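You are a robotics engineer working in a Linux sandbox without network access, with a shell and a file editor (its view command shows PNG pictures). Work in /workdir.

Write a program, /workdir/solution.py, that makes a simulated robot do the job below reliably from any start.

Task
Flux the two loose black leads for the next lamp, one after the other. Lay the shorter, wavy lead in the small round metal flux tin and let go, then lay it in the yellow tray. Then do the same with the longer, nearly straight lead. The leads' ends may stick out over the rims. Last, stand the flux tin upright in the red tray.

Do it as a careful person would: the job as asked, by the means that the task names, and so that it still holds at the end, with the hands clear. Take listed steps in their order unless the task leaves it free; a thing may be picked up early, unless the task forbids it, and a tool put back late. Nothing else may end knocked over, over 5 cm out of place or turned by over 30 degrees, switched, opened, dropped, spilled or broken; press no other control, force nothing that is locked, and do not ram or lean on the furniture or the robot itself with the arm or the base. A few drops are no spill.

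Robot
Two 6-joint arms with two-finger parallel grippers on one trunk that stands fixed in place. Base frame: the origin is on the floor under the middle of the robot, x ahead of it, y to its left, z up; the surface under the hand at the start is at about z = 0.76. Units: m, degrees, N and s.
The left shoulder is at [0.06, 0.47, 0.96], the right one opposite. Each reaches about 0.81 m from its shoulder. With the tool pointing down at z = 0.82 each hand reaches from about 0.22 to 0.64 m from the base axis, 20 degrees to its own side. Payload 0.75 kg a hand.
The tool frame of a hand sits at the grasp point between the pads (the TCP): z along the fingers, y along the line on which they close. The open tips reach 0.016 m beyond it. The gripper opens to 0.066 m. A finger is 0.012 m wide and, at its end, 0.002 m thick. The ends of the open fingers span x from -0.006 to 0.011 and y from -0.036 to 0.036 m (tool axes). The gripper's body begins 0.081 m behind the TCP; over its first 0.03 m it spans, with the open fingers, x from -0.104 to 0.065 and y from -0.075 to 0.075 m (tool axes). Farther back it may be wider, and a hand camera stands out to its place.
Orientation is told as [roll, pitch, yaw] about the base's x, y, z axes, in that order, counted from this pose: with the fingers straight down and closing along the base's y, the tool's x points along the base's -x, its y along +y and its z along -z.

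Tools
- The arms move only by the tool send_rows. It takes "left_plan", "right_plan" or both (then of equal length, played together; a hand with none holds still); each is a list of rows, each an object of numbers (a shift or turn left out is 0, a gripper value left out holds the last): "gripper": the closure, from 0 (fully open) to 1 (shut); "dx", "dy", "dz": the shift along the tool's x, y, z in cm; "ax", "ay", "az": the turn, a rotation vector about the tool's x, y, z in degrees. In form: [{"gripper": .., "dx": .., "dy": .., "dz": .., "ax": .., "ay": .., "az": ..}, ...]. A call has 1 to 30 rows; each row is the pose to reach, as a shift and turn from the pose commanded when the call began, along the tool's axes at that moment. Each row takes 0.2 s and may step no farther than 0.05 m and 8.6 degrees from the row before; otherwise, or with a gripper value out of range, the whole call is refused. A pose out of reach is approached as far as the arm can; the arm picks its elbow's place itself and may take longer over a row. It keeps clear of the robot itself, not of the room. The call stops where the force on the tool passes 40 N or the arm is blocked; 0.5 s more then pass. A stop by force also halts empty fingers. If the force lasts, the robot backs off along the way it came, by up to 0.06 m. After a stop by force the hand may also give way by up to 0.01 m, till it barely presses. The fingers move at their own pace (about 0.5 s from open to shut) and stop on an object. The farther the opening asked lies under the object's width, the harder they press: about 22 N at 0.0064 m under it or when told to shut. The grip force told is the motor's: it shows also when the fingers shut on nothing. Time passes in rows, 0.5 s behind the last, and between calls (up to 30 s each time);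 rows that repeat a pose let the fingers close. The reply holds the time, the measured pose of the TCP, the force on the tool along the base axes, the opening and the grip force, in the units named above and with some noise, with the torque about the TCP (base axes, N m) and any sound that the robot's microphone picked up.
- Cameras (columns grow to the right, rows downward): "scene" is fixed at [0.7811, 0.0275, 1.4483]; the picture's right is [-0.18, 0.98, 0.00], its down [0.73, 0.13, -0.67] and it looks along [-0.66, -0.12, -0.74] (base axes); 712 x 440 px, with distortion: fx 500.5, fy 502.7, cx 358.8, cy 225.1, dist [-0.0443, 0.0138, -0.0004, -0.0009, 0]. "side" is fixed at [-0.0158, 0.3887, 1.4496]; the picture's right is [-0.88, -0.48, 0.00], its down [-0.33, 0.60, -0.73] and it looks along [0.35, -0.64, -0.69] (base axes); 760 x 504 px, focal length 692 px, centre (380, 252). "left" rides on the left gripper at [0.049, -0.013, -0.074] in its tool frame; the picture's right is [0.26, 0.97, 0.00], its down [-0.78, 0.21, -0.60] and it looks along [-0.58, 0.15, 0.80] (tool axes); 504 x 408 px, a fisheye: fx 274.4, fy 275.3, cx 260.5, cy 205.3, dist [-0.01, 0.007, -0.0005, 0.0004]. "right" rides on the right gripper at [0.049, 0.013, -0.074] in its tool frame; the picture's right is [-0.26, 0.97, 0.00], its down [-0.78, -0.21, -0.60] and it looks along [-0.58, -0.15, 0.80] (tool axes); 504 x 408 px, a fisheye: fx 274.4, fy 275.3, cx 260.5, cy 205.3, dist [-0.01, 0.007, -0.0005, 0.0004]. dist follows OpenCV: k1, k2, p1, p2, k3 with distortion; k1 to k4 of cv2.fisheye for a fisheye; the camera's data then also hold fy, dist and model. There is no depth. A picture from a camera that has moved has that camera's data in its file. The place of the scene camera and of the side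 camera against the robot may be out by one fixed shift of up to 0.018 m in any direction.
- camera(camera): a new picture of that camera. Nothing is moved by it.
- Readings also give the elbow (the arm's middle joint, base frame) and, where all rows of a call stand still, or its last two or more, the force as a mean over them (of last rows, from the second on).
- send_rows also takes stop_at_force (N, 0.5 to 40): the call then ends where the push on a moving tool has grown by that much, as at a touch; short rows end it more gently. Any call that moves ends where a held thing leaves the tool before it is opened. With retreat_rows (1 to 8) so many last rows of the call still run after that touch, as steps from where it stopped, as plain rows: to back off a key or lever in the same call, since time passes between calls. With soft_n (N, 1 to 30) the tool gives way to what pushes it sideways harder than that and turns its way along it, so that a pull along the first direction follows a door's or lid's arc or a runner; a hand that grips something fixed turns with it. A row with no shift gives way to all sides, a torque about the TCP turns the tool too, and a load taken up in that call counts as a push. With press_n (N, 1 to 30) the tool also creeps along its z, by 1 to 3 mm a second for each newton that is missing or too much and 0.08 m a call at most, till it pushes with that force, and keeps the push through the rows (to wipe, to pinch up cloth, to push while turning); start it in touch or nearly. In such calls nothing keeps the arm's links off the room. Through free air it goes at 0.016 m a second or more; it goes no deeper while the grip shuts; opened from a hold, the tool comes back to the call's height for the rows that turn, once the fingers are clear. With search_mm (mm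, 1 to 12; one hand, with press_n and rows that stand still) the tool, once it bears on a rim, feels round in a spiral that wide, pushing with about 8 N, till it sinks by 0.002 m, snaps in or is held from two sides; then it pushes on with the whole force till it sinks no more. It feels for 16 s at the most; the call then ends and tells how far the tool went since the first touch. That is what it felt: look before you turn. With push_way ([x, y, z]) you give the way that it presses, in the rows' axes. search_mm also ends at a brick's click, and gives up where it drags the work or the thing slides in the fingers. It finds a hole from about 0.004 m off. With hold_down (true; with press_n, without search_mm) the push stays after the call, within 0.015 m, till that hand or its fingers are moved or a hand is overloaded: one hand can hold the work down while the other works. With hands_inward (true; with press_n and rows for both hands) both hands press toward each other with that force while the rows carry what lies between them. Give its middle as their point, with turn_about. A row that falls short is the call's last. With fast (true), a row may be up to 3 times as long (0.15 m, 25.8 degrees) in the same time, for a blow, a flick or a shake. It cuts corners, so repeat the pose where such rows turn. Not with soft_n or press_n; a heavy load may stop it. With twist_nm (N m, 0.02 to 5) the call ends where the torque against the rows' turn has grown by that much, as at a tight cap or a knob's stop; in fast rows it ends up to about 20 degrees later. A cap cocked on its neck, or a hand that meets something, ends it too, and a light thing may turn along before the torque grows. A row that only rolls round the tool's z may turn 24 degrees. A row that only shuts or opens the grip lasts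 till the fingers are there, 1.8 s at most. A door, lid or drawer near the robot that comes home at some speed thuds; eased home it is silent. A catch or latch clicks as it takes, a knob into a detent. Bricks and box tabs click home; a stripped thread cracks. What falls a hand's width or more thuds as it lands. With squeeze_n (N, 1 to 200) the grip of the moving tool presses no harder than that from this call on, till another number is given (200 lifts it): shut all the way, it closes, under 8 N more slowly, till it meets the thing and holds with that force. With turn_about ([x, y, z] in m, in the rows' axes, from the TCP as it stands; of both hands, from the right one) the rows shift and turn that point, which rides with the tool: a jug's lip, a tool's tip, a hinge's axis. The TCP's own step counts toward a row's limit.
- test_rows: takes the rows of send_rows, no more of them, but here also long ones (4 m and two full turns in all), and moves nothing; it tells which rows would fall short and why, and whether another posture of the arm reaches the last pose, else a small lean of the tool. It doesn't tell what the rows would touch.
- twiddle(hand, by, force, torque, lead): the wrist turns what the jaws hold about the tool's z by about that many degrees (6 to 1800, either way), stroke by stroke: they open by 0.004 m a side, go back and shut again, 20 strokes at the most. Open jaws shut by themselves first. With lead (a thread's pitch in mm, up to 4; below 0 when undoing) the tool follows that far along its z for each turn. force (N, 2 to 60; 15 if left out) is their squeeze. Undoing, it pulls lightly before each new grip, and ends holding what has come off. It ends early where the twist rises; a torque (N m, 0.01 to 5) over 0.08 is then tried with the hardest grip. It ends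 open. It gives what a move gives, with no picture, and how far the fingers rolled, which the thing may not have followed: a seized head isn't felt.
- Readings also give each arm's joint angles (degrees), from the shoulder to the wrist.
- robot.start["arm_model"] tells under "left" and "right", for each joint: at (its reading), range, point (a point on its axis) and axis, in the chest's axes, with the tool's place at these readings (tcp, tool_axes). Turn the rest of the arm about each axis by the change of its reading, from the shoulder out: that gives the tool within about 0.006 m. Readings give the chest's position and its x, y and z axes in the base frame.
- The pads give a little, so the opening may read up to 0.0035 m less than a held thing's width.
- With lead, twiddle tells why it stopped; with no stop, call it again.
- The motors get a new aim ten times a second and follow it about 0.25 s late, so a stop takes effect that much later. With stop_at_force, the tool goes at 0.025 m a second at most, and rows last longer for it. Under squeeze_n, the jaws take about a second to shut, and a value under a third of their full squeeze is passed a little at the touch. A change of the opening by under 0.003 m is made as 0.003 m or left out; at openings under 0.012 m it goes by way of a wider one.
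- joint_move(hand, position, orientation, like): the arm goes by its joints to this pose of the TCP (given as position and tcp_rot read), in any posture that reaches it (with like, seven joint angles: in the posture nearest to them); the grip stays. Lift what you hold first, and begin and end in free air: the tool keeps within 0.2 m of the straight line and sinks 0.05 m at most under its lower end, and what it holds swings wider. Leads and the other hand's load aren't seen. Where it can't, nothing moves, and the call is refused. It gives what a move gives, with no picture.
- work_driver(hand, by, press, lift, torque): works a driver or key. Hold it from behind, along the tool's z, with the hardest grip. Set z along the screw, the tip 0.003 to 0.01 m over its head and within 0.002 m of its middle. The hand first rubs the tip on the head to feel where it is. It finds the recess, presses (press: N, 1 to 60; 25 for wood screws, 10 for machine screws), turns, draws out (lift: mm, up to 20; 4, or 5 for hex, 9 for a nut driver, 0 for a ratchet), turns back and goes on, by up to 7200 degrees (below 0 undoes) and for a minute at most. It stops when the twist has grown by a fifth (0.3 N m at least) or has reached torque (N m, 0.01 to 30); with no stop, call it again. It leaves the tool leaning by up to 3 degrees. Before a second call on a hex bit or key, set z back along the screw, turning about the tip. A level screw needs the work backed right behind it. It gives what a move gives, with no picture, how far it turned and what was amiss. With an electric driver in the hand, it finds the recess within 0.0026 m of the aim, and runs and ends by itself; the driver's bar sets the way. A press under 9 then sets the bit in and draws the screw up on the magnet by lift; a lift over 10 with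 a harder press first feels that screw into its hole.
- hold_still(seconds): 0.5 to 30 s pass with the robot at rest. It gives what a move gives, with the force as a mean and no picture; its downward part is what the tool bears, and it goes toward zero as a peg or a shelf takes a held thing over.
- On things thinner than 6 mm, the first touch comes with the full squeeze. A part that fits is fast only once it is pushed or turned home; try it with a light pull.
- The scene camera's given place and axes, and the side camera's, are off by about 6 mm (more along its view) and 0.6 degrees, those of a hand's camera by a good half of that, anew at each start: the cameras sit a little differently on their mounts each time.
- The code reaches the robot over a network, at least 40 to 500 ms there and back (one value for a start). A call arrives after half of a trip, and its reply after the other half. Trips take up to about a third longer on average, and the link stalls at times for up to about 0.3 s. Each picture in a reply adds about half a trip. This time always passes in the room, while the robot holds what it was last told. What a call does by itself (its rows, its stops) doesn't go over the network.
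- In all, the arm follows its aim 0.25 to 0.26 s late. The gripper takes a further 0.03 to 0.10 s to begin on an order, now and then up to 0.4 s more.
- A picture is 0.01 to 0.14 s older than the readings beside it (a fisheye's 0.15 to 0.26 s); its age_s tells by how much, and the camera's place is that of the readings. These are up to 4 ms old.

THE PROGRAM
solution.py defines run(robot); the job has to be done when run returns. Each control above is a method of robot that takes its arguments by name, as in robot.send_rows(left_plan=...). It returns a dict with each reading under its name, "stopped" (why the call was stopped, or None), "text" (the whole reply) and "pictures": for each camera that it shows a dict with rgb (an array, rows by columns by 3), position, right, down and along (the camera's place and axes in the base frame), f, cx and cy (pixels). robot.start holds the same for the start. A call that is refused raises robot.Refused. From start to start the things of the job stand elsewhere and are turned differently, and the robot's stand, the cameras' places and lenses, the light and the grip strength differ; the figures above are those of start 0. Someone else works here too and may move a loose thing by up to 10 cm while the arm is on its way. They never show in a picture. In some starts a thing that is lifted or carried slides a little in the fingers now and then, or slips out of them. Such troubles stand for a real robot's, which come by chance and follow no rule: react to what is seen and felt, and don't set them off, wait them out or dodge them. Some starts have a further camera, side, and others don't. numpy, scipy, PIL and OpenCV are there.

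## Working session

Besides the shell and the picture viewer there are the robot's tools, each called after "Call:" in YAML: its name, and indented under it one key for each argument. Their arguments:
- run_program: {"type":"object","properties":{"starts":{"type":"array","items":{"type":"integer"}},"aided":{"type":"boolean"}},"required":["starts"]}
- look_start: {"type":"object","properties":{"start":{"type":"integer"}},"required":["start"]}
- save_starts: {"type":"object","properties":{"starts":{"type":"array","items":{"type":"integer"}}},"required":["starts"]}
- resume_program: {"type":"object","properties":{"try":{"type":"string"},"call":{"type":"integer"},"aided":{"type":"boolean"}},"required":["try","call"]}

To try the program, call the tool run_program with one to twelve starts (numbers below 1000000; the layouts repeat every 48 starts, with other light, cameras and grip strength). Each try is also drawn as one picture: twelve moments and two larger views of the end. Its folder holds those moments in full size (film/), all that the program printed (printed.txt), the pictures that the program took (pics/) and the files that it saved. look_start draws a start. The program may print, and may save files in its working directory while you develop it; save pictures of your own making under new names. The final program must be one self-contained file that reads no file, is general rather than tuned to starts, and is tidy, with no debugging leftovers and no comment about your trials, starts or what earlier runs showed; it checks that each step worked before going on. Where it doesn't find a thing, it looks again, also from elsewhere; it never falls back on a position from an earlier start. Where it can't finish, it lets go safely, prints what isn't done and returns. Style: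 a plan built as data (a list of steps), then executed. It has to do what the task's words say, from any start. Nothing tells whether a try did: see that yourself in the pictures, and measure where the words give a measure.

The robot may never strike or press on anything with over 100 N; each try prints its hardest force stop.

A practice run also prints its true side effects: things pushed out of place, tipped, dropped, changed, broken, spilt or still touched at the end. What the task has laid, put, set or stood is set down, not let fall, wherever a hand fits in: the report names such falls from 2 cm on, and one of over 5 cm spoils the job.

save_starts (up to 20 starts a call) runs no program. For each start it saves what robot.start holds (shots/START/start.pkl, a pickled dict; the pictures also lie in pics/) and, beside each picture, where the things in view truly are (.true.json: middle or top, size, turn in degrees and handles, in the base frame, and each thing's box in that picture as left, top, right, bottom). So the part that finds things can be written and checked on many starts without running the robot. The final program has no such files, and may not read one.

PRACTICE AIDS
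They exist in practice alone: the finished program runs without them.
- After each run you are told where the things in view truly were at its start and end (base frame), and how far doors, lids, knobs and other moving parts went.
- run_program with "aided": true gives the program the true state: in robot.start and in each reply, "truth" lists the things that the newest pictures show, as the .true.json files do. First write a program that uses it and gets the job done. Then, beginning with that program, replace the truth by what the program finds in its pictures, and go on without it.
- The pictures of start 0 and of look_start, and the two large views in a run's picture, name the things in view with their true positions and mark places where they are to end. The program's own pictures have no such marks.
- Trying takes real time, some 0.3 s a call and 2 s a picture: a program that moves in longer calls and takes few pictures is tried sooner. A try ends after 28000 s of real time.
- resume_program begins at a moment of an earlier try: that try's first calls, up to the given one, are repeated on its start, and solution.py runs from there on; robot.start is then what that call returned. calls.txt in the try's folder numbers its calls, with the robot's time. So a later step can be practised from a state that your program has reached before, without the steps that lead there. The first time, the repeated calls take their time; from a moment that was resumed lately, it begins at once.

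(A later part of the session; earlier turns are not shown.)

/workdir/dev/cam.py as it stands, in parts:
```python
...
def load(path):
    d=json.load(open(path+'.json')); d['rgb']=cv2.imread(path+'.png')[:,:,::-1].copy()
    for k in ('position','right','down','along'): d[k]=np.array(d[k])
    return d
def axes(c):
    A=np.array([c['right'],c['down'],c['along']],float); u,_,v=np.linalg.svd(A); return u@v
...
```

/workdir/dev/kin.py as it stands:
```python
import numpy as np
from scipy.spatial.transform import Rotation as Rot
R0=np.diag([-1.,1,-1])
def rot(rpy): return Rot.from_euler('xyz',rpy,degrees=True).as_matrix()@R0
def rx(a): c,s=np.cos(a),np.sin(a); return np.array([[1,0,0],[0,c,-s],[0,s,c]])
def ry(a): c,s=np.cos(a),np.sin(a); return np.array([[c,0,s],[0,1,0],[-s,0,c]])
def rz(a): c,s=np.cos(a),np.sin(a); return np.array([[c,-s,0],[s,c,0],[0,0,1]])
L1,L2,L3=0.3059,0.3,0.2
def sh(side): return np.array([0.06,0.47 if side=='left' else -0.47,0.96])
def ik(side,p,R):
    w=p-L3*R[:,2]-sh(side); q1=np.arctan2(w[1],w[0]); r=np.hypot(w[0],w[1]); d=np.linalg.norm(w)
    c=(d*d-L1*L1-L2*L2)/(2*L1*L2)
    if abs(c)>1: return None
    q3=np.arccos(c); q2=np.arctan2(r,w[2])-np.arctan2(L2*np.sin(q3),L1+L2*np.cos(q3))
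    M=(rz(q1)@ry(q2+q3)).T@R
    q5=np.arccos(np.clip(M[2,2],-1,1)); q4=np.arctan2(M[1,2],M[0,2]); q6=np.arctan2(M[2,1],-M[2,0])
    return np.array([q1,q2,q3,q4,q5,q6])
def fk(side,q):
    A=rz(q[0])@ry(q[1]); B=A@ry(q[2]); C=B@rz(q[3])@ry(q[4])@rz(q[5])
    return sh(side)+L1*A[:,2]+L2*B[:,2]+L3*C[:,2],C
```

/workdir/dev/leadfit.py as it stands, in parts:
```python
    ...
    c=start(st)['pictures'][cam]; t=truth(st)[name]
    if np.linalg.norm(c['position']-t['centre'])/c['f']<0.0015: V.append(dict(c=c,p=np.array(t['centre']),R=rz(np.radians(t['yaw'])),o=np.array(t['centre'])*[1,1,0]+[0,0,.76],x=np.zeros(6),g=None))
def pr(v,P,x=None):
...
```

View /workdir/dev/m.png

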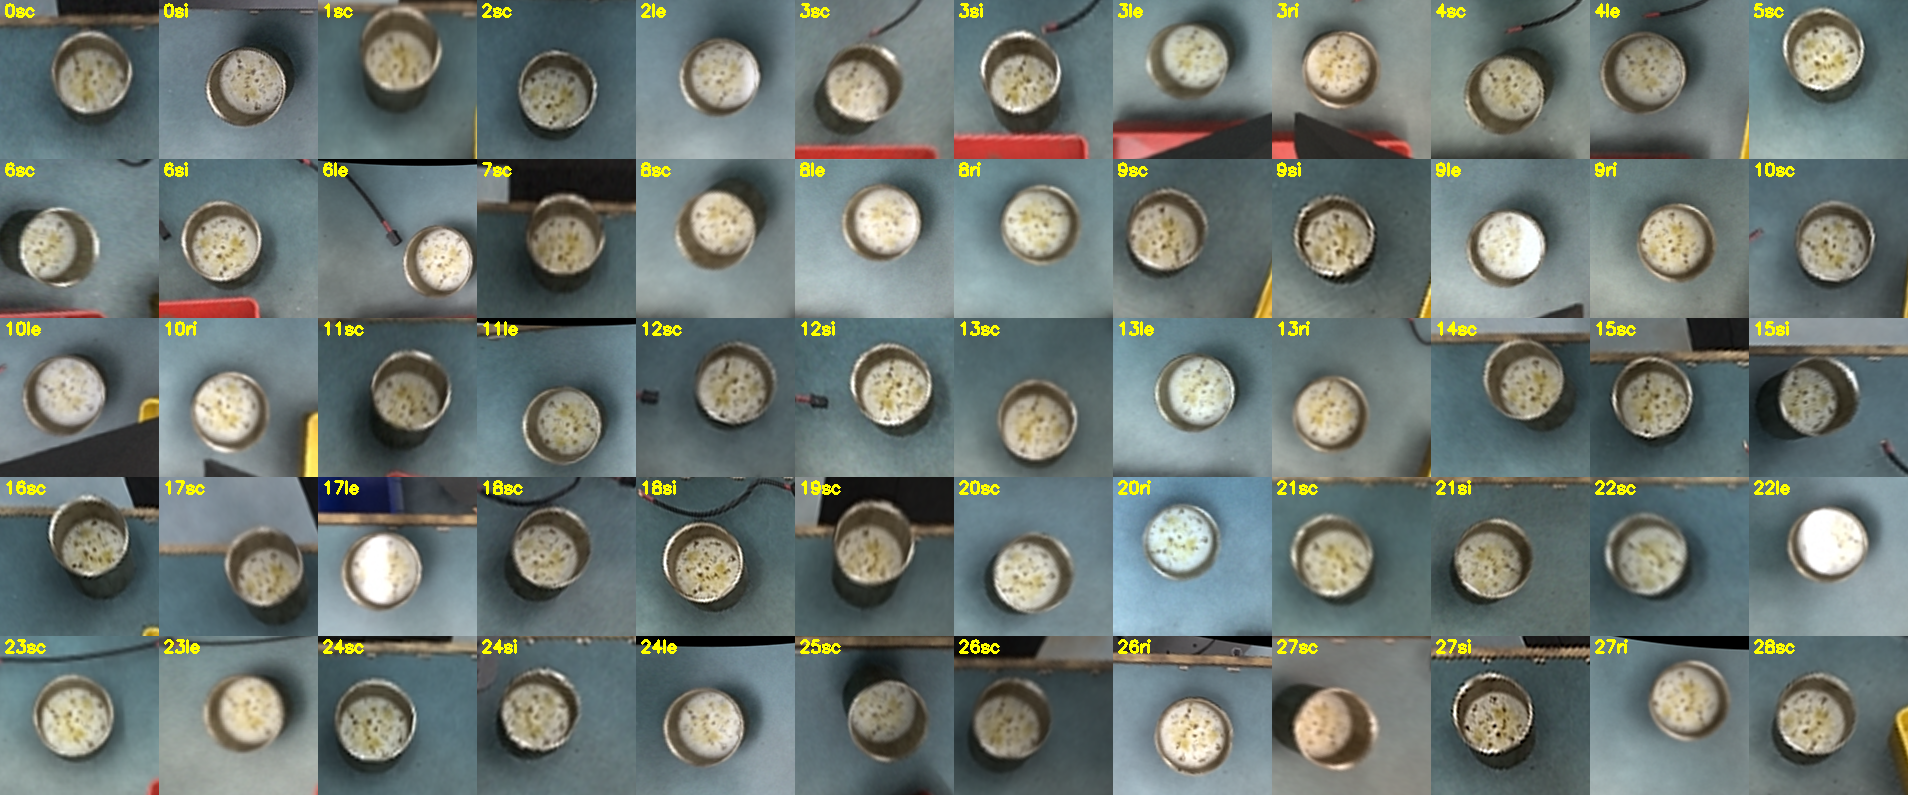

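```bash
cd /workdir; cat > src/a_head.py <<'E'
"""Flux two leads in the tin, lay them in the yellow tray, and stand the tin in the red tray.

The job is a list of steps, each of which takes one thing to another. Things are found roughly in any
picture by their shape and colour, and measured exactly by the working hand's camera, close up, because
only that camera's place against the fingertips can be known well. Lengths are in m, angles in degrees.
"""
from dataclasses import dataclass
from itertools import product

import cv2
import numpy as np
from scipy.interpolate import CubicSpline
from scipy.spatial.transform import Rotation

BENCH = 0.76
WORK_AREA = ((0.17, -0.48), (0.64, 0.32))
UP = np.array([0.0, 0.0, 1.0])
TOOL_DOWN = np.diag([-1.0, 1.0, -1.0])


# ---------------------------------------------------------------- geometry

def turn(axis, degrees):
    """Rotation matrix about the coordinate axis 0, 1 or 2."""
    c, s = np.cos(np.radians(degrees)), np.sin(np.radians(degrees))
    i, j = (axis + 1) % 3, (axis + 2) % 3
    matrix = np.eye(3)
    matrix[i, i] = matrix[j, j] = c
    matrix[i, j], matrix[j, i] = -s, s
    return matrix


def spin(vector):
    """Rotation matrix of a rotation vector."""
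    return Rotation.from_rotvec(vector, degrees=True).as_matrix()


def spin_of(matrix):
    return Rotation.from_matrix(matrix).as_rotvec(degrees=True)


def length(vector):
    return np.linalg.norm(vector, axis=-1)


def unit(vector):
    return vector / (length(vector)[..., None] + 1e-12)


def heading(vector):
    return np.degrees(np.arctan2(vector[1], vector[0]))


def wrap(degrees, period=360.0):
    return (degrees + period / 2) % period - period / 2


def ramp(value, low, high):
    """0 up to low, 1 from high on."""
    return np.clip((value - low) / (high - low), 0.0, 1.0)


@dataclass
class Pose:
    p: np.ndarray
    R: np.ndarray

    def __matmul__(self, other):
        return Pose(self.p + self.R @ other.p, self.R @ other.R)

    def inverse(self):
        return Pose(-self.R.T @ self.p, self.R.T)

    def apply(self, points):
        return np.asarray(points) @ self.R.T + self.p

    def shifted(self, shift):
        return Pose(self.p + shift, self.R)

    def raised(self, height):
        return self.shifted(height * UP)

    def turned(self, rotation, about):
        return Pose(about + rotation @ (self.p - about), rotation @ self.R)

    def toward(self, other, fraction):
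        return Pose(self.p + fraction * (other.p - self.p), spin(fraction * spin_of(other.R @ self.R.T)) @ self.R)


class Failed(Exception):
    """An attempt went wrong, so that the step has to be tried again."""

E
cat > src/b_view.py <<'E'

# ---------------------------------------------------------------- pictures

# A finger's outline in the tool frame, y counted outward from its pad: down the outer edge, across the tip, up
# the inner edge. With the further corners it encloses the whole finger.
FINGER_OUTLINE = np.array([[16.0, 20.6, -20.9], [9.1, 0.2, 18.9], [-0.8, -0.3, 17.0], [-27.0, 7.2, -51.5]]) / 1000
FINGER_CORNERS = np.array([[27, 4, -38], [28, 28, -38], [26, 30, -52], [20, 32, -70], [20, 3, -70], [-29, 4, -70],
                           [-30, 32, -70]]) / 1000
FINGERTIP = np.array([0.004, 0.0, 0.017])


def on_finger(points, side, opening):
    """Places points of the finger model on one finger (side -1 or 1), in the tool frame."""
    return (points + [0.0, opening / 2, 0.0]) * [1, side, 1]


class View:
    """A picture that tells the colour seen at points in space."""

    def __init__(self, picture):
        self.lens = picture
        self.eye = np.array(picture["position"], float)
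        u, _, v = np.linalg.svd(np.array([picture["right"], picture["down"], picture["along"]], float))
        self.axes = u @ v
        self.rgb = cv2.GaussianBlur(np.asarray(picture["rgb"], np.float32), (0, 0), 0.6)
        self.clear = np.ones(self.rgb.shape[:2], np.float32)
        self.fisheye = picture.get("model") == "fisheye"
        if self.fisheye:
            rows, columns = np.indices(self.clear.shape)
            self.clear[np.hypot(columns - picture["cx"], rows - picture["cy"]) > picture["f"]] = 0

    def project(self, points):
        x, y, z = np.moveaxis((points - self.eye) @ self.axes.T, -1, 0)
        k = self.lens.get("dist", np.zeros(5))
        if self.fisheye:
            radius = np.hypot(x, y) + 1e-12
            angle = np.arctan2(radius, z)
            scale = angle * np.polyval([k[3], k[2], k[1], k[0], 1.0], angle ** 2) / radius
            u, v = x * scale, y * scale
        else:
            x, y = (np.clip(c / np.maximum(z, 1e-6), -1.5, 1.5) for c in (x, y))
            r2 = x * x + y * y
            scale = np.polyval([k[4], k[1], k[0], 1.0], r2)
            u = x * scale + 2 * k[2] * x * y + k[3] * (r2 + 2 * x * x)
            v = y * scale + 2 * k[3] * x * y + k[2] * (r2 + 2 * y * y)
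        f = self.lens["f"]
        return np.stack([u * f + self.lens["cx"], v * self.lens.get("fy", f) + self.lens["cy"]], -1)

    def colours(self, points):
        """The colours at a grid of points, and which of these points the picture shows."""
        pixels = self.project(points).astype(np.float32)
        return (cv2.remap(self.rgb, pixels, None, cv2.INTER_LINEAR, borderMode=cv2.BORDER_REPLICATE),
                cv2.remap(self.clear, pixels, None, cv2.INTER_LINEAR) > 0.99)

    def pixel_size(self, point):
        return length(point - self.eye) / self.lens["f"]

    def onto(self, points, height):
        """Where the rays to the points meet a level plane."""
        rays = points - self.eye
        return self.eye + rays * ((height - self.eye[2]) / rays[..., 2:])

    def across(self, points, tangents):
        """Directions across a curve, as the camera sees it."""
        return unit(np.cross(tangents, points - self.eye))

    def profiles(self, points, directions, offsets):
        return self.colours(points[:, None] + directions[:, None] * np.asarray(offsets)[:, None])

    def hide_fingers(self, tool, opening):
        for side in (-1, 1):
            corners = on_finger(np.vstack([FINGER_OUTLINE, FINGER_CORNERS]), side, opening)
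            points = np.vstack([corners, ((corners[:, None] + corners) / 2).reshape(-1, 3)])
            hull = cv2.convexHull(self.project(tool.apply(points)).round().astype(np.int32))
            cv2.fillConvexPoly(self.clear, hull, 0)
            cv2.polylines(self.clear, [hull], True, 0, 5)


class Plan:
    """A view laid out from above on a level plane, over a box of places and a margin round it."""

    def __init__(self, view, box, height, cell, margin):
        self.cell, self.height = cell, height
        self.margin = int(np.ceil(margin / cell))
        self.low = np.array(box[0], float)
        self.size = np.ceil((np.array(box[1]) - self.low) / cell).astype(int)
        x, y = np.meshgrid(*(self.low[i] + cell * np.arange(-self.margin, self.size[i] + self.margin)
                             for i in (0, 1)), indexing="ij")
        self.rgb, self.seen = view.colours(np.dstack([x, y, np.full_like(x, height)]))
        self.middle = self.place(self.size / 2)

    def place(self, index):
        return np.append(self.low + self.cell * np.asarray(index), self.height)

    def inner(self, layer, shift=(0, 0)):
        """The part of a layer that lies over the box, shifted by whole cells."""
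        i, j = self.margin + shift[0], self.margin + shift[1]
        return layer[i:i + self.size[0], j:j + self.size[1]]

    def total(self, layers, offsets):
        """For every place in the box, the sum of the layers' values, each at its offset from that place."""
        shifts = np.clip(np.round(offsets[:, :2] / self.cell), -self.margin, self.margin).astype(int)
        result = np.zeros(self.size, np.float32)
        for layer, shift in zip(layers, shifts):
            result += self.inner(layer, shift)
        return result

    def lines(self, channel, flank, count):
        """For each of some directions: the channel along a short line, and along its two flanks."""
        for angle in np.arange(count) * np.pi / count:
            along = np.array([np.sin(angle), np.cos(angle)])
            kernel = np.zeros((9, 9), np.float32)
            cv2.line(kernel, *(np.round(4 + s * 2.4 * along).astype(int).tolist() for s in (-1, 1)), 1.0)
            line = cv2.filter2D(channel, -1, kernel / kernel.sum())
            shift = np.array([along[1], -along[0]]) * flank / self.cell
            yield line, *(cv2.warpAffine(line, np.c_[np.eye(2), s * shift], line.shape[1::-1],
                                         borderMode=cv2.BORDER_REPLICATE) for s in (-1, 1))


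def direction_index(tangents, count):
    return np.round(np.arctan2(tangents[:, 1], tangents[:, 0]) * count / np.pi).astype(int) % count


def peak(scores):
    index = np.unravel_index(scores.argmax(), scores.shape)
    return float(scores[index]), index


def best_offsets(strength, offsets, reach):
    """For each profile: the offset of its strongest feature within reach, and that feature's strength."""
    best = (strength * (1 - 0.4 * (offsets / reach) ** 2) - (abs(offsets) > reach)).argmax(1)
    return offsets[best], strength[np.arange(len(best)), best]


def fit_pose(pose, measure, reaches, slack):
    """Moves a pose till its model lies on the features that are seen near it.

    measure(pose, reach) gives model points, directions, the features' offsets along these, and weights.
    slack: how far the pose may well shift along, and turn about, the base axes.
    """
    stiffness = np.diag(0.001 / np.r_[slack[:3], np.radians(slack[3:])])
    total = np.zeros(6)
    for reach in reaches:
        points, directions, offsets, weights = measure(pose, reach)
        rows = np.hstack([directions, np.cross(points - pose.p, directions)])
        step = np.zeros(6)
        for scale in (1.0, 0.5, 0.25):
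            w = weights / np.sqrt(1 + ((rows @ step - offsets) / (scale * reach)) ** 2)
            step = np.linalg.lstsq(np.vstack([rows * w[:, None], stiffness]),
                                   np.r_[offsets * w, -stiffness @ total], rcond=None)[0]
        total += step
        pose = Pose(pose.p + step[:3], spin(np.degrees(step[3:])) @ pose.R)
    return pose


def joined(parts):
    return tuple(np.concatenate(column) for column in zip(*parts))


def camera_shift(picture, tool, opening):
    """How far a hand's camera sits from its stated place (tool axes), judged by the fingers' outline."""
    view = View(picture)
    pieces = [(0, np.linspace(0.35, 0.95, 12)), (1, np.linspace(0.25, 0.75, 4)), (2, np.linspace(0.03, 0.5, 12))]
    edge = np.diff(FINGER_OUTLINE, axis=0)
    outline = np.vstack([FINGER_OUTLINE[i] + np.outer(part, edge[i]) for i, part in pieces])
    ahead = outline + np.vstack([np.outer(np.ones_like(part), edge[i]) for i, part in pieces])
    points, onward = (tool.apply(np.vstack([on_finger(c, side, opening) for side in (-1, 1)])) - tool.p
                      for c in (outline, ahead))
    tangents = (onward - points) * np.repeat([-1, 1], len(outline))[:, None]

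    def rise(pose, offsets, half):
        at = pose.apply(points)
        outward = view.across(at, tangents)
        inside, outside = (np.log(view.profiles(at, outward, offsets + s * half)[0].max(-1) + 20) for s in (-1, 1))
        return at, outward, outside - inside

    def measure(pose, reach):
        offsets = np.linspace(-reach, reach, 41)
        at, outward, strength = rise(pose, offsets, 0.0005)
        found, strength = best_offsets(strength, offsets, reach)
        return at, outward, found, 3 * ramp(strength, 0.1, 0.4)

    steps = np.arange(-0.009, 0.0091, 0.0015)
    guesses = [Pose(tool.p + np.array(shift) @ view.axes, np.eye(3))
               for shift in product(steps, steps, (-0.006, 0.0, 0.006))]
    guess = max(guesses, key=lambda pose: np.clip(rise(pose, np.zeros(1), 0.0013)[2], -1, 1).mean())
    fitted = fit_pose(guess, measure, (0.003, 0.002, 0.0015, 0.001), (0.005,) * 3 + (0.01,) * 3)
    return tool.R.T @ (tool.p - fitted.p)

E
cat > src/c_things.py <<'E'

# ---------------------------------------------------------------- the things, and how they are found

@dataclass
class Sighting:
    pose: Pose
    quality: float
    seen: float


def box_around(point, half):
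    return point[:2] - half, point[:2] + half


class Lead:
    """A stiff black lead: bare end, red cores, sheath, red cores, plug. Its x axis runs along it to the plug."""
    RADIUS = 0.0018
    DIRECTIONS = 12
    GOOD = 0.72

    def __init__(self, name, course_mm, balance_mm):
        """course_mm: the middle line as it lies on the bench; its second point and the last but two end the sheath."""
        self.name, self.pose = name, None
        course = np.array(course_mm) / 1000
        knots = np.r_[0, np.cumsum(length(np.diff(course, axis=0)))]
        self.curve = CubicSpline(knots, course)
        self.sheath = np.arange(knots[1], knots[-3], 0.004)
        self.cores = np.array([[0.003, knots[1]], knots[-3:-1]])
        self.plug = np.linspace(knots[-2] + 0.003, knots[-1] - 0.002, 3)
        along = np.linspace(0, knots[-1], 90)
        self.body = self.curve(along)
        self.radii = np.where(along > knots[-2], 2 * self.RADIUS, self.RADIUS)
        self.beyond = np.vstack([self.curve(end) + np.outer([0.008, 0.012, 0.016], sign * self.curve(end, 1))
                                 for end, sign in ((0, -1), (knots[-1], 1))])
        self.balance = np.array(balance_mm) / 1000
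        self.middle = along[length(self.body - self.balance).argmin()]

    def at(self, pose, along):
        """Points and tangents, at distances along the lead."""
        return pose.apply(self.curve(along)), unit(self.curve(along, 1)) @ pose.R.T

    @staticmethod
    def darkness(line, left, right):
        """How much darker than both its flanks a line is, in the red or the green channel."""
        flank = np.minimum(left, right)[..., :2]
        return ((flank - line[..., :2]) / (flank + 25)).max(-1)

    @staticmethod
    def redness(rgb):
        return (rgb[..., 0] - rgb[..., 1]) / (rgb[..., 0] + rgb[..., 1] + 30)

    @staticmethod
    def scales(view, point):
        """How far from the lead its flanks are taken, and how much of its contrast this camera keeps."""
        pixel = view.pixel_size(point)
        return max(0.0036, 2.4 * pixel), min(1.0, 0.0011 / pixel)

    def dark_profiles(self, view, points, tangents, offsets, flank=0.0):
        usual, sharpness = self.scales(view, points.mean(0))
        across = view.across(points, tangents)
        colours, seen = zip(*(view.profiles(points, across, np.asarray(offsets) + s * max(usual, flank))
                              for s in (0, -1, 1)))
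        return across, self.darkness(*colours) / sharpness, np.all(seen, 0)

    def red_profile(self, view, points, tangents):
        flank, sharpness = self.scales(view, points.mean(0))
        offsets = [-1.5 * flank, 1.5 * flank, -0.0015, 0.0, 0.0015]
        rgb, seen = view.profiles(points, view.across(points, tangents), offsets)
        red = self.redness(rgb)
        return (red[:, 2:].max(1) - red[:, :2].max(1)) / sharpness, seen.all(1)

    def measure(self, view, pose, reach):
        points, tangents = self.at(pose, self.sheath)
        offsets = np.linspace(-reach, reach, 25)
        across, dark, seen = self.dark_profiles(view, points, tangents, offsets)
        found, dark = best_offsets(dark * seen, offsets, reach)
        parts = [(points, across, found, ramp(dark, 0.06, 0.25))]
        shifts = np.linspace(-2 * reach, 2 * reach, 25)
        for end, sign in ((self.cores[0, 1], -1), (self.cores[1, 0], 1)):
            point, tangent = self.at(pose, np.array([end]))
            (red, seen), (black, also) = (
                self.red_profile(view, point + (shifts + s * sign * 0.002)[:, None] * tangent, tangent) for s in (1, -1))
            found, rise = best_offsets(((ramp(red, 0, 0.3) - ramp(black, 0, 0.3)) * seen * also)[None], shifts, 2 * reach)
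            onward = np.cross(unit(point - view.eye), view.across(point, tangent))
            parts.append((point, onward, found * (onward * tangent).sum(), 2 * ramp(rise, 0.15, 0.5)))
        return joined(parts)

    def judge(self, view, pose):
        """How well the picture shows the lead at this pose."""
        near = [-0.0007, 0.0, 0.0007]
        _, dark, seen = self.dark_profiles(view, *self.at(pose, self.sheath), near)
        seen = seen.all(1)
        quality = (ramp(dark.max(1), 0.04, 0.22) * seen).sum() / max(seen.sum(), 8)
        for core in self.cores:
            red, shown = self.red_profile(view, *self.at(pose, np.linspace(*core, 5)[1:-1]))
            quality -= 0.1 * (1 - ramp(red.mean(), 0.02, 0.1)) if shown.all() else 0.04
        _, dark, shown = self.dark_profiles(view, *self.at(pose, self.plug), [-0.0018, 0.0018], 0.009)
        quality -= 0.1 * (1 - ramp(dark.min(1).mean(), 0.05, 0.25)) if shown.all() else 0.04
        beyond = pose.apply(self.beyond)
        _, dark, shown = self.dark_profiles(view, beyond, np.repeat(beyond[[2, 5]] - beyond[[0, 3]], 3, 0), near)
        quality -= 0.15 * (ramp(dark, 0.06, 0.25) * shown).max(1).mean()
        return quality, seen.mean()

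    def refine(self, views, pose, slack, reaches=(0.006, 0.005, 0.004, 0.003, 0.002, 0.002)):
        pose = fit_pose(pose, lambda at, reach: joined(self.measure(v, at, reach) for v in views), reaches, slack)
        quality, seen = np.array([self.judge(view, pose) for view in views]).T
        return Sighting(pose, np.average(quality, weights=seen + 1e-6), seen.max())

    def guesses(self, view, box, height, attitudes):
        """The likeliest poses in the box, by matching the lead's shape to dark lines and red spots."""
        plan = Plan(view, box, height, 0.0015, 0.12)
        flank, sharpness = self.scales(view, plan.middle)
        spread = np.ones((3, 3), np.uint8)
        seen = cv2.erode(plan.seen.astype(np.uint8), np.ones((7, 7), np.uint8)) > 0
        dark = [cv2.dilate(np.where(seen, ramp(self.darkness(*line) / sharpness, 0.04, 0.3), 0.4).astype(np.float32),
                           spread) for line in plan.lines(plan.rgb, 1.2 * flank, self.DIRECTIONS)]
        red = cv2.morphologyEx(self.redness(plan.rgb), cv2.MORPH_TOPHAT, np.ones((7, 7), np.uint8))
        red = cv2.dilate((1.5 * ramp(red / sharpness, 0.03, 0.12) * seen).astype(np.float32), spread, iterations=2)
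        along = np.r_[self.sheath[::2], self.cores.mean(1)]
        found = []
        for attitude in attitudes:
            matches = []
            for yaw in range(0, 360, 4):
                pose = Pose(plan.middle, turn(2, yaw) @ attitude)
                points, tangents = self.at(pose, along)
                flat = view.onto(points, height)
                tangents = view.onto(points + 0.001 * tangents, height) - flat
                layers = [dark[i] for i in direction_index(tangents[:-2], self.DIRECTIONS)] + [red, red]
                score, index = peak(plan.total(layers, flat - plan.middle))
                matches.append((score, Pose(plan.place(index), pose.R)))
            found += [match for i, match in enumerate(matches)
                      if match[0] >= max(matches[i - 1][0], matches[(i + 1) % len(matches)][0])]
        return [pose for _, pose in sorted(found, key=lambda match: -match[0])]

    def find(self, views, box, height=None):
        """Looks for the lead lying flat on the bench or, given a height, in any attitude near that height."""
        if height is None:
            guesses = self.guesses(views[0], box, BENCH + 0.003, [np.eye(3), turn(0, 180)])[:8]
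            slack = (0.02, 0.02, 0.001, 2, 2, 10)
        else:
            attitudes = [turn(1, pitch) @ turn(0, roll) for pitch in (0, -16, 16) for roll in range(0, 360, 45)]
            guesses = self.guesses(views[0], box, height, attitudes)[:24]
            slack = (0.02, 0.02, 0.01, 15, 15, 15)
        sightings = [self.refine(views, guess, slack) for guess in guesses]
        return max(sightings, key=lambda s: s.quality + 0.5 * min(s.seen, 0.7))


class Tin:
    """The flux tin: a bright ring round a pale disc. Its origin is the middle of its rim."""
    RADIUS, HEIGHT, DEPTH = 0.0315, 0.023, 0.016
    GOOD = 0.6
    ANGLES = np.arange(48) * np.pi / 24
    OUTWARD = np.c_[np.cos(ANGLES), np.sin(ANGLES), np.zeros(48)]
    ROUND = np.cross(UP, OUTWARD)

    def __init__(self, name):
        self.name, self.pose = name, None
        self.body = np.vstack([self.RADIUS * self.OUTWARD, self.RADIUS * self.OUTWARD - self.HEIGHT * UP])
        self.radii = np.zeros(len(self.body))

    def walls(self, points):
        """How far points lie outside the wall, the height of its rim, and that of the floor inside it."""
        return length((points - self.pose.p)[..., :2]) - self.RADIUS, self.pose.p[2], self.pose.p[2] - self.DEPTH

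    @staticmethod
    def glint(line, left, right):
        return (line - 0.6 * np.maximum(left, right) - 0.4 * np.minimum(left, right)) / (line + 25)

    def rim_profiles(self, view, pose, offsets):
        points = pose.apply(self.RADIUS * self.OUTWARD)
        across = view.across(points, self.ROUND @ pose.R.T)
        flank = max(0.002, 1.8 * view.pixel_size(pose.p))
        colours, seen = zip(*(view.profiles(points, across, offsets + s * flank) for s in (0, -1, 1)))
        return points, across, self.glint(*(rgb.mean(-1) for rgb in colours)), np.all(seen, 0)

    def measure(self, view, pose, reach):
        offsets = np.linspace(-reach, reach, 25)
        points, across, glint, seen = self.rim_profiles(view, pose, offsets)
        found, glint = best_offsets(glint * seen, offsets, reach)
        return points, across, found, ramp(glint, 0.02, 0.15)

    def refine(self, view, pose, slack):
        pose = fit_pose(pose, lambda at, reach: self.measure(view, at, reach), (0.003, 0.002, 0.0015, 0.001), slack)
        _, _, glint, seen = self.rim_profiles(view, pose, np.linspace(-0.0006, 0.0006, 3))
        seen = seen.all(1)
        quality = (ramp(glint.max(1), 0.0, 0.1) * seen).sum() / max(seen.sum(), 12)
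        rgb, shown = view.colours(pose.apply(self.OUTWARD * np.array([0.006, 0.012, 0.018, 0.04, 0.045])[:, None, None]))
        if shown[:3].sum() > 10 and shown[3:].sum() > 10:
            flux, round_it = np.median(rgb[:3][shown[:3]], 0), np.median(rgb[3:][shown[3:]], 0)
            quality -= 0.5 * (1 - ramp(flux[1] / (round_it[1] + 1), 1.0, 1.3))
            quality -= 0.5 * ramp(np.ptp(flux) / (flux.max() + 1), 0.35, 0.5)
        else:
            quality -= 0.5
        return Sighting(pose, quality, seen.mean())

    def find(self, views, box, height=None):
        view = views[0]
        plan = Plan(view, box, BENCH + self.HEIGHT if height is None else height, 0.001, 0.04)
        grey = plan.rgb.mean(-1)
        flank = max(0.0025, 1.8 * view.pixel_size(plan.middle))
        glints = [cv2.dilate((ramp(self.glint(*line), 0.0, 0.15) * plan.seen).astype(np.float32), np.ones((2, 2)))
                  for line in plan.lines(grey, flank, 12)]
        scores = plan.total([glints[i] for i in direction_index(self.ROUND, 12)], self.RADIUS * self.OUTWARD)
        green = np.log(plan.rgb[..., 1] + 20)
        pale = cv2.blur(green, (25, 25)) - cv2.blur(green, (81, 81))
        scores += 15 * ramp(plan.inner(pale), 0.0, 0.3)
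        slack = (0.02, 0.02, 0.006, 3, 3, 0.01) if view.fisheye else (0.02, 0.02, 0.001, 0.5, 0.5, 0.01)
        sightings = []
        for _ in range(8):
            _, index = peak(scores)
            cv2.circle(scores, (int(index[1]), int(index[0])), 5, 0, -1)
            sightings.append(self.refine(view, Pose(plan.place(index), np.eye(3)), slack))
        return max(sightings, key=lambda s: s.quality + 0.5 * min(s.seen, 0.7))


class Tray:
    """A coloured tray. Its origin is the middle of its rim, and its x axis runs along its long side."""
    HALF, HEIGHT, DEPTH = np.array([0.07, 0.05]), 0.028, 0.025
    GOOD = 0.75

    def __init__(self, name, hue):
        self.name, self.hue, self.pose = name, hue, None

    def walls(self, points):
        """How far points lie outside the wall, the height of its rim, and that of the floor inside it."""
        over = abs(((points - self.pose.p) @ self.pose.R)[..., :2]) - (self.HALF - 0.002)
        return length(np.maximum(over, 0)) + np.minimum(over.max(-1), 0), self.pose.p[2], self.pose.p[2] - self.DEPTH

    def outline(self, view, pose):
        """The tray's corners, as seen on the plane of its rim, from its middle."""
        corners = np.array(list(product((-1, 1), (-1, 1))))
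        rim = np.c_[corners * self.HALF, np.zeros(4)]
        foot = np.c_[corners * (self.HALF - 0.005), np.full(4, -self.HEIGHT)]
        return (view.onto(pose.apply(np.vstack([rim, foot])), pose.p[2]) - pose.p)[:, :2]

    def match(self, view, box, cell, yaws, expected):
        plan = Plan(view, box, BENCH + self.HEIGHT, cell, 0.13)
        hue, saturation, value = cv2.split(cv2.cvtColor(plan.rgb / 255, cv2.COLOR_RGB2HSV))
        coloured = (abs(wrap(hue - self.hue)) < 18) & (saturation > 0.27) & (value > 0.15)
        votes = (np.where(coloured, 1.0, np.where(value < 0.25, -0.3, -1.0)) * plan.seen).astype(np.float32)
        x, y = np.indices(plan.size)
        best = (-np.inf,)
        for yaw in yaws:
            corners = self.outline(view, Pose(plan.middle, turn(2, yaw))) / cell + plan.margin
            shape = np.zeros((2 * plan.margin + 1,) * 2, np.float32)
            cv2.fillConvexPoly(shape, cv2.convexHull((16 * corners[:, ::-1]).round().astype(np.int32)), 1.0, shift=4)
            scores = cv2.matchTemplate(votes, shape, cv2.TM_CCORR)[:plan.size[0], :plan.size[1]] / shape.sum()
            if expected is not None:
                away = np.hypot(plan.low[0] + cell * x - expected.p[0], plan.low[1] + cell * y - expected.p[1])
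                scores -= 0.5 * np.minimum(away, 0.04) + 0.0005 * abs(wrap(yaw - heading(expected.R[:, 0]), 180))
            score, index = peak(scores)
            if score > best[0]:
                best = score, index, yaw, shape
        _, (i, j), yaw, shape = best
        seen, coloured = (layer[i:i + len(shape), j:j + len(shape)] for layer in (plan.seen, coloured & plan.seen))
        around = (cv2.dilate(shape, np.ones((3, 3)), iterations=int(0.012 / cell)) - shape) * seen
        quality = (coloured * shape).sum() / ((seen * shape).sum() + 1) - (coloured * around).sum() / (around.sum() + 1)
        return Sighting(Pose(plan.place((i, j)), turn(2, yaw)), quality, (seen * shape).sum() / shape.sum())

    def find(self, views, box, height=None):
        pose = self.match(views[0], box, 0.003, range(0, 180, 6), self.pose).pose
        for half, cell, yaws in ((0.03, 0.002, np.arange(-24, 25, 3)), (0.006, 0.001, np.arange(-3, 3.1))):
            sighting = self.match(views[0], box_around(pose.p, half), cell, heading(pose.R[:, 0]) + yaws, self.pose)
            pose = sighting.pose
        return sighting

E
python3 - <<'E'
import pickle,numpy as np,sys
sys.path.insert(0,'/workdir/dev')
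from kin import rz
s,M=pickle.load(open('/workdir/dev/lead_w.pkl','rb'))
M=M+[0,0,0.7-3]; M[-1]=[67.3,-7.3,5.0]
a=np.arctan2(*(M[-1]-M[0])[1::-1]); print(np.degrees(a))
W=M@rz(a); W-=[0,-4,0]; print(W.round(1).tolist())
s,M=pickle.load(open('/workdir/dev/lead_s.pkl','rb'))
a=np.arctan2(*(M[-1]-M[0])[1::-1]); S=M@rz(a); c=(S[0]+S[-1])/2; S-=[c[0],S[:,1].mean(),1.0]; print(np.degrees(a),S.round(1).tolist())
E
```

```text
-3.6804842017516224
[[-70.3, 1.0, 2.9], [-59.1, -3.4, 0.8], [-46.6, -8.2, -0.9], [-29.9, -12.7, -1.2], [-15.7, -13.4, -1.0], [-1.8, -10.7, 0.2], [11.9, -4.8, 1.4], [19.7, 1.9, 0.8], [22.9, 9.6, -0.8], [28.4, 15.1, -1.4], [40.5, 14.5, -1.3], [51.1, 9.9, 1.2], [57.4, 6.8, 3.1], [67.6, 1.0, 5.0]]
166.07877256944607 [[-89.5, -4.1, -0.6], [-66.9, -1.1, -0.8], [-37.2, 2.3, -1.0], [-11.4, 3.7, -1.1], [14.2, 3.7, -1.2], [40.6, 2.1, -1.1], [63.2, -0.6, -0.3], [73.3, -1.9, 0.3], [89.5, -4.1, 1.1]]
```

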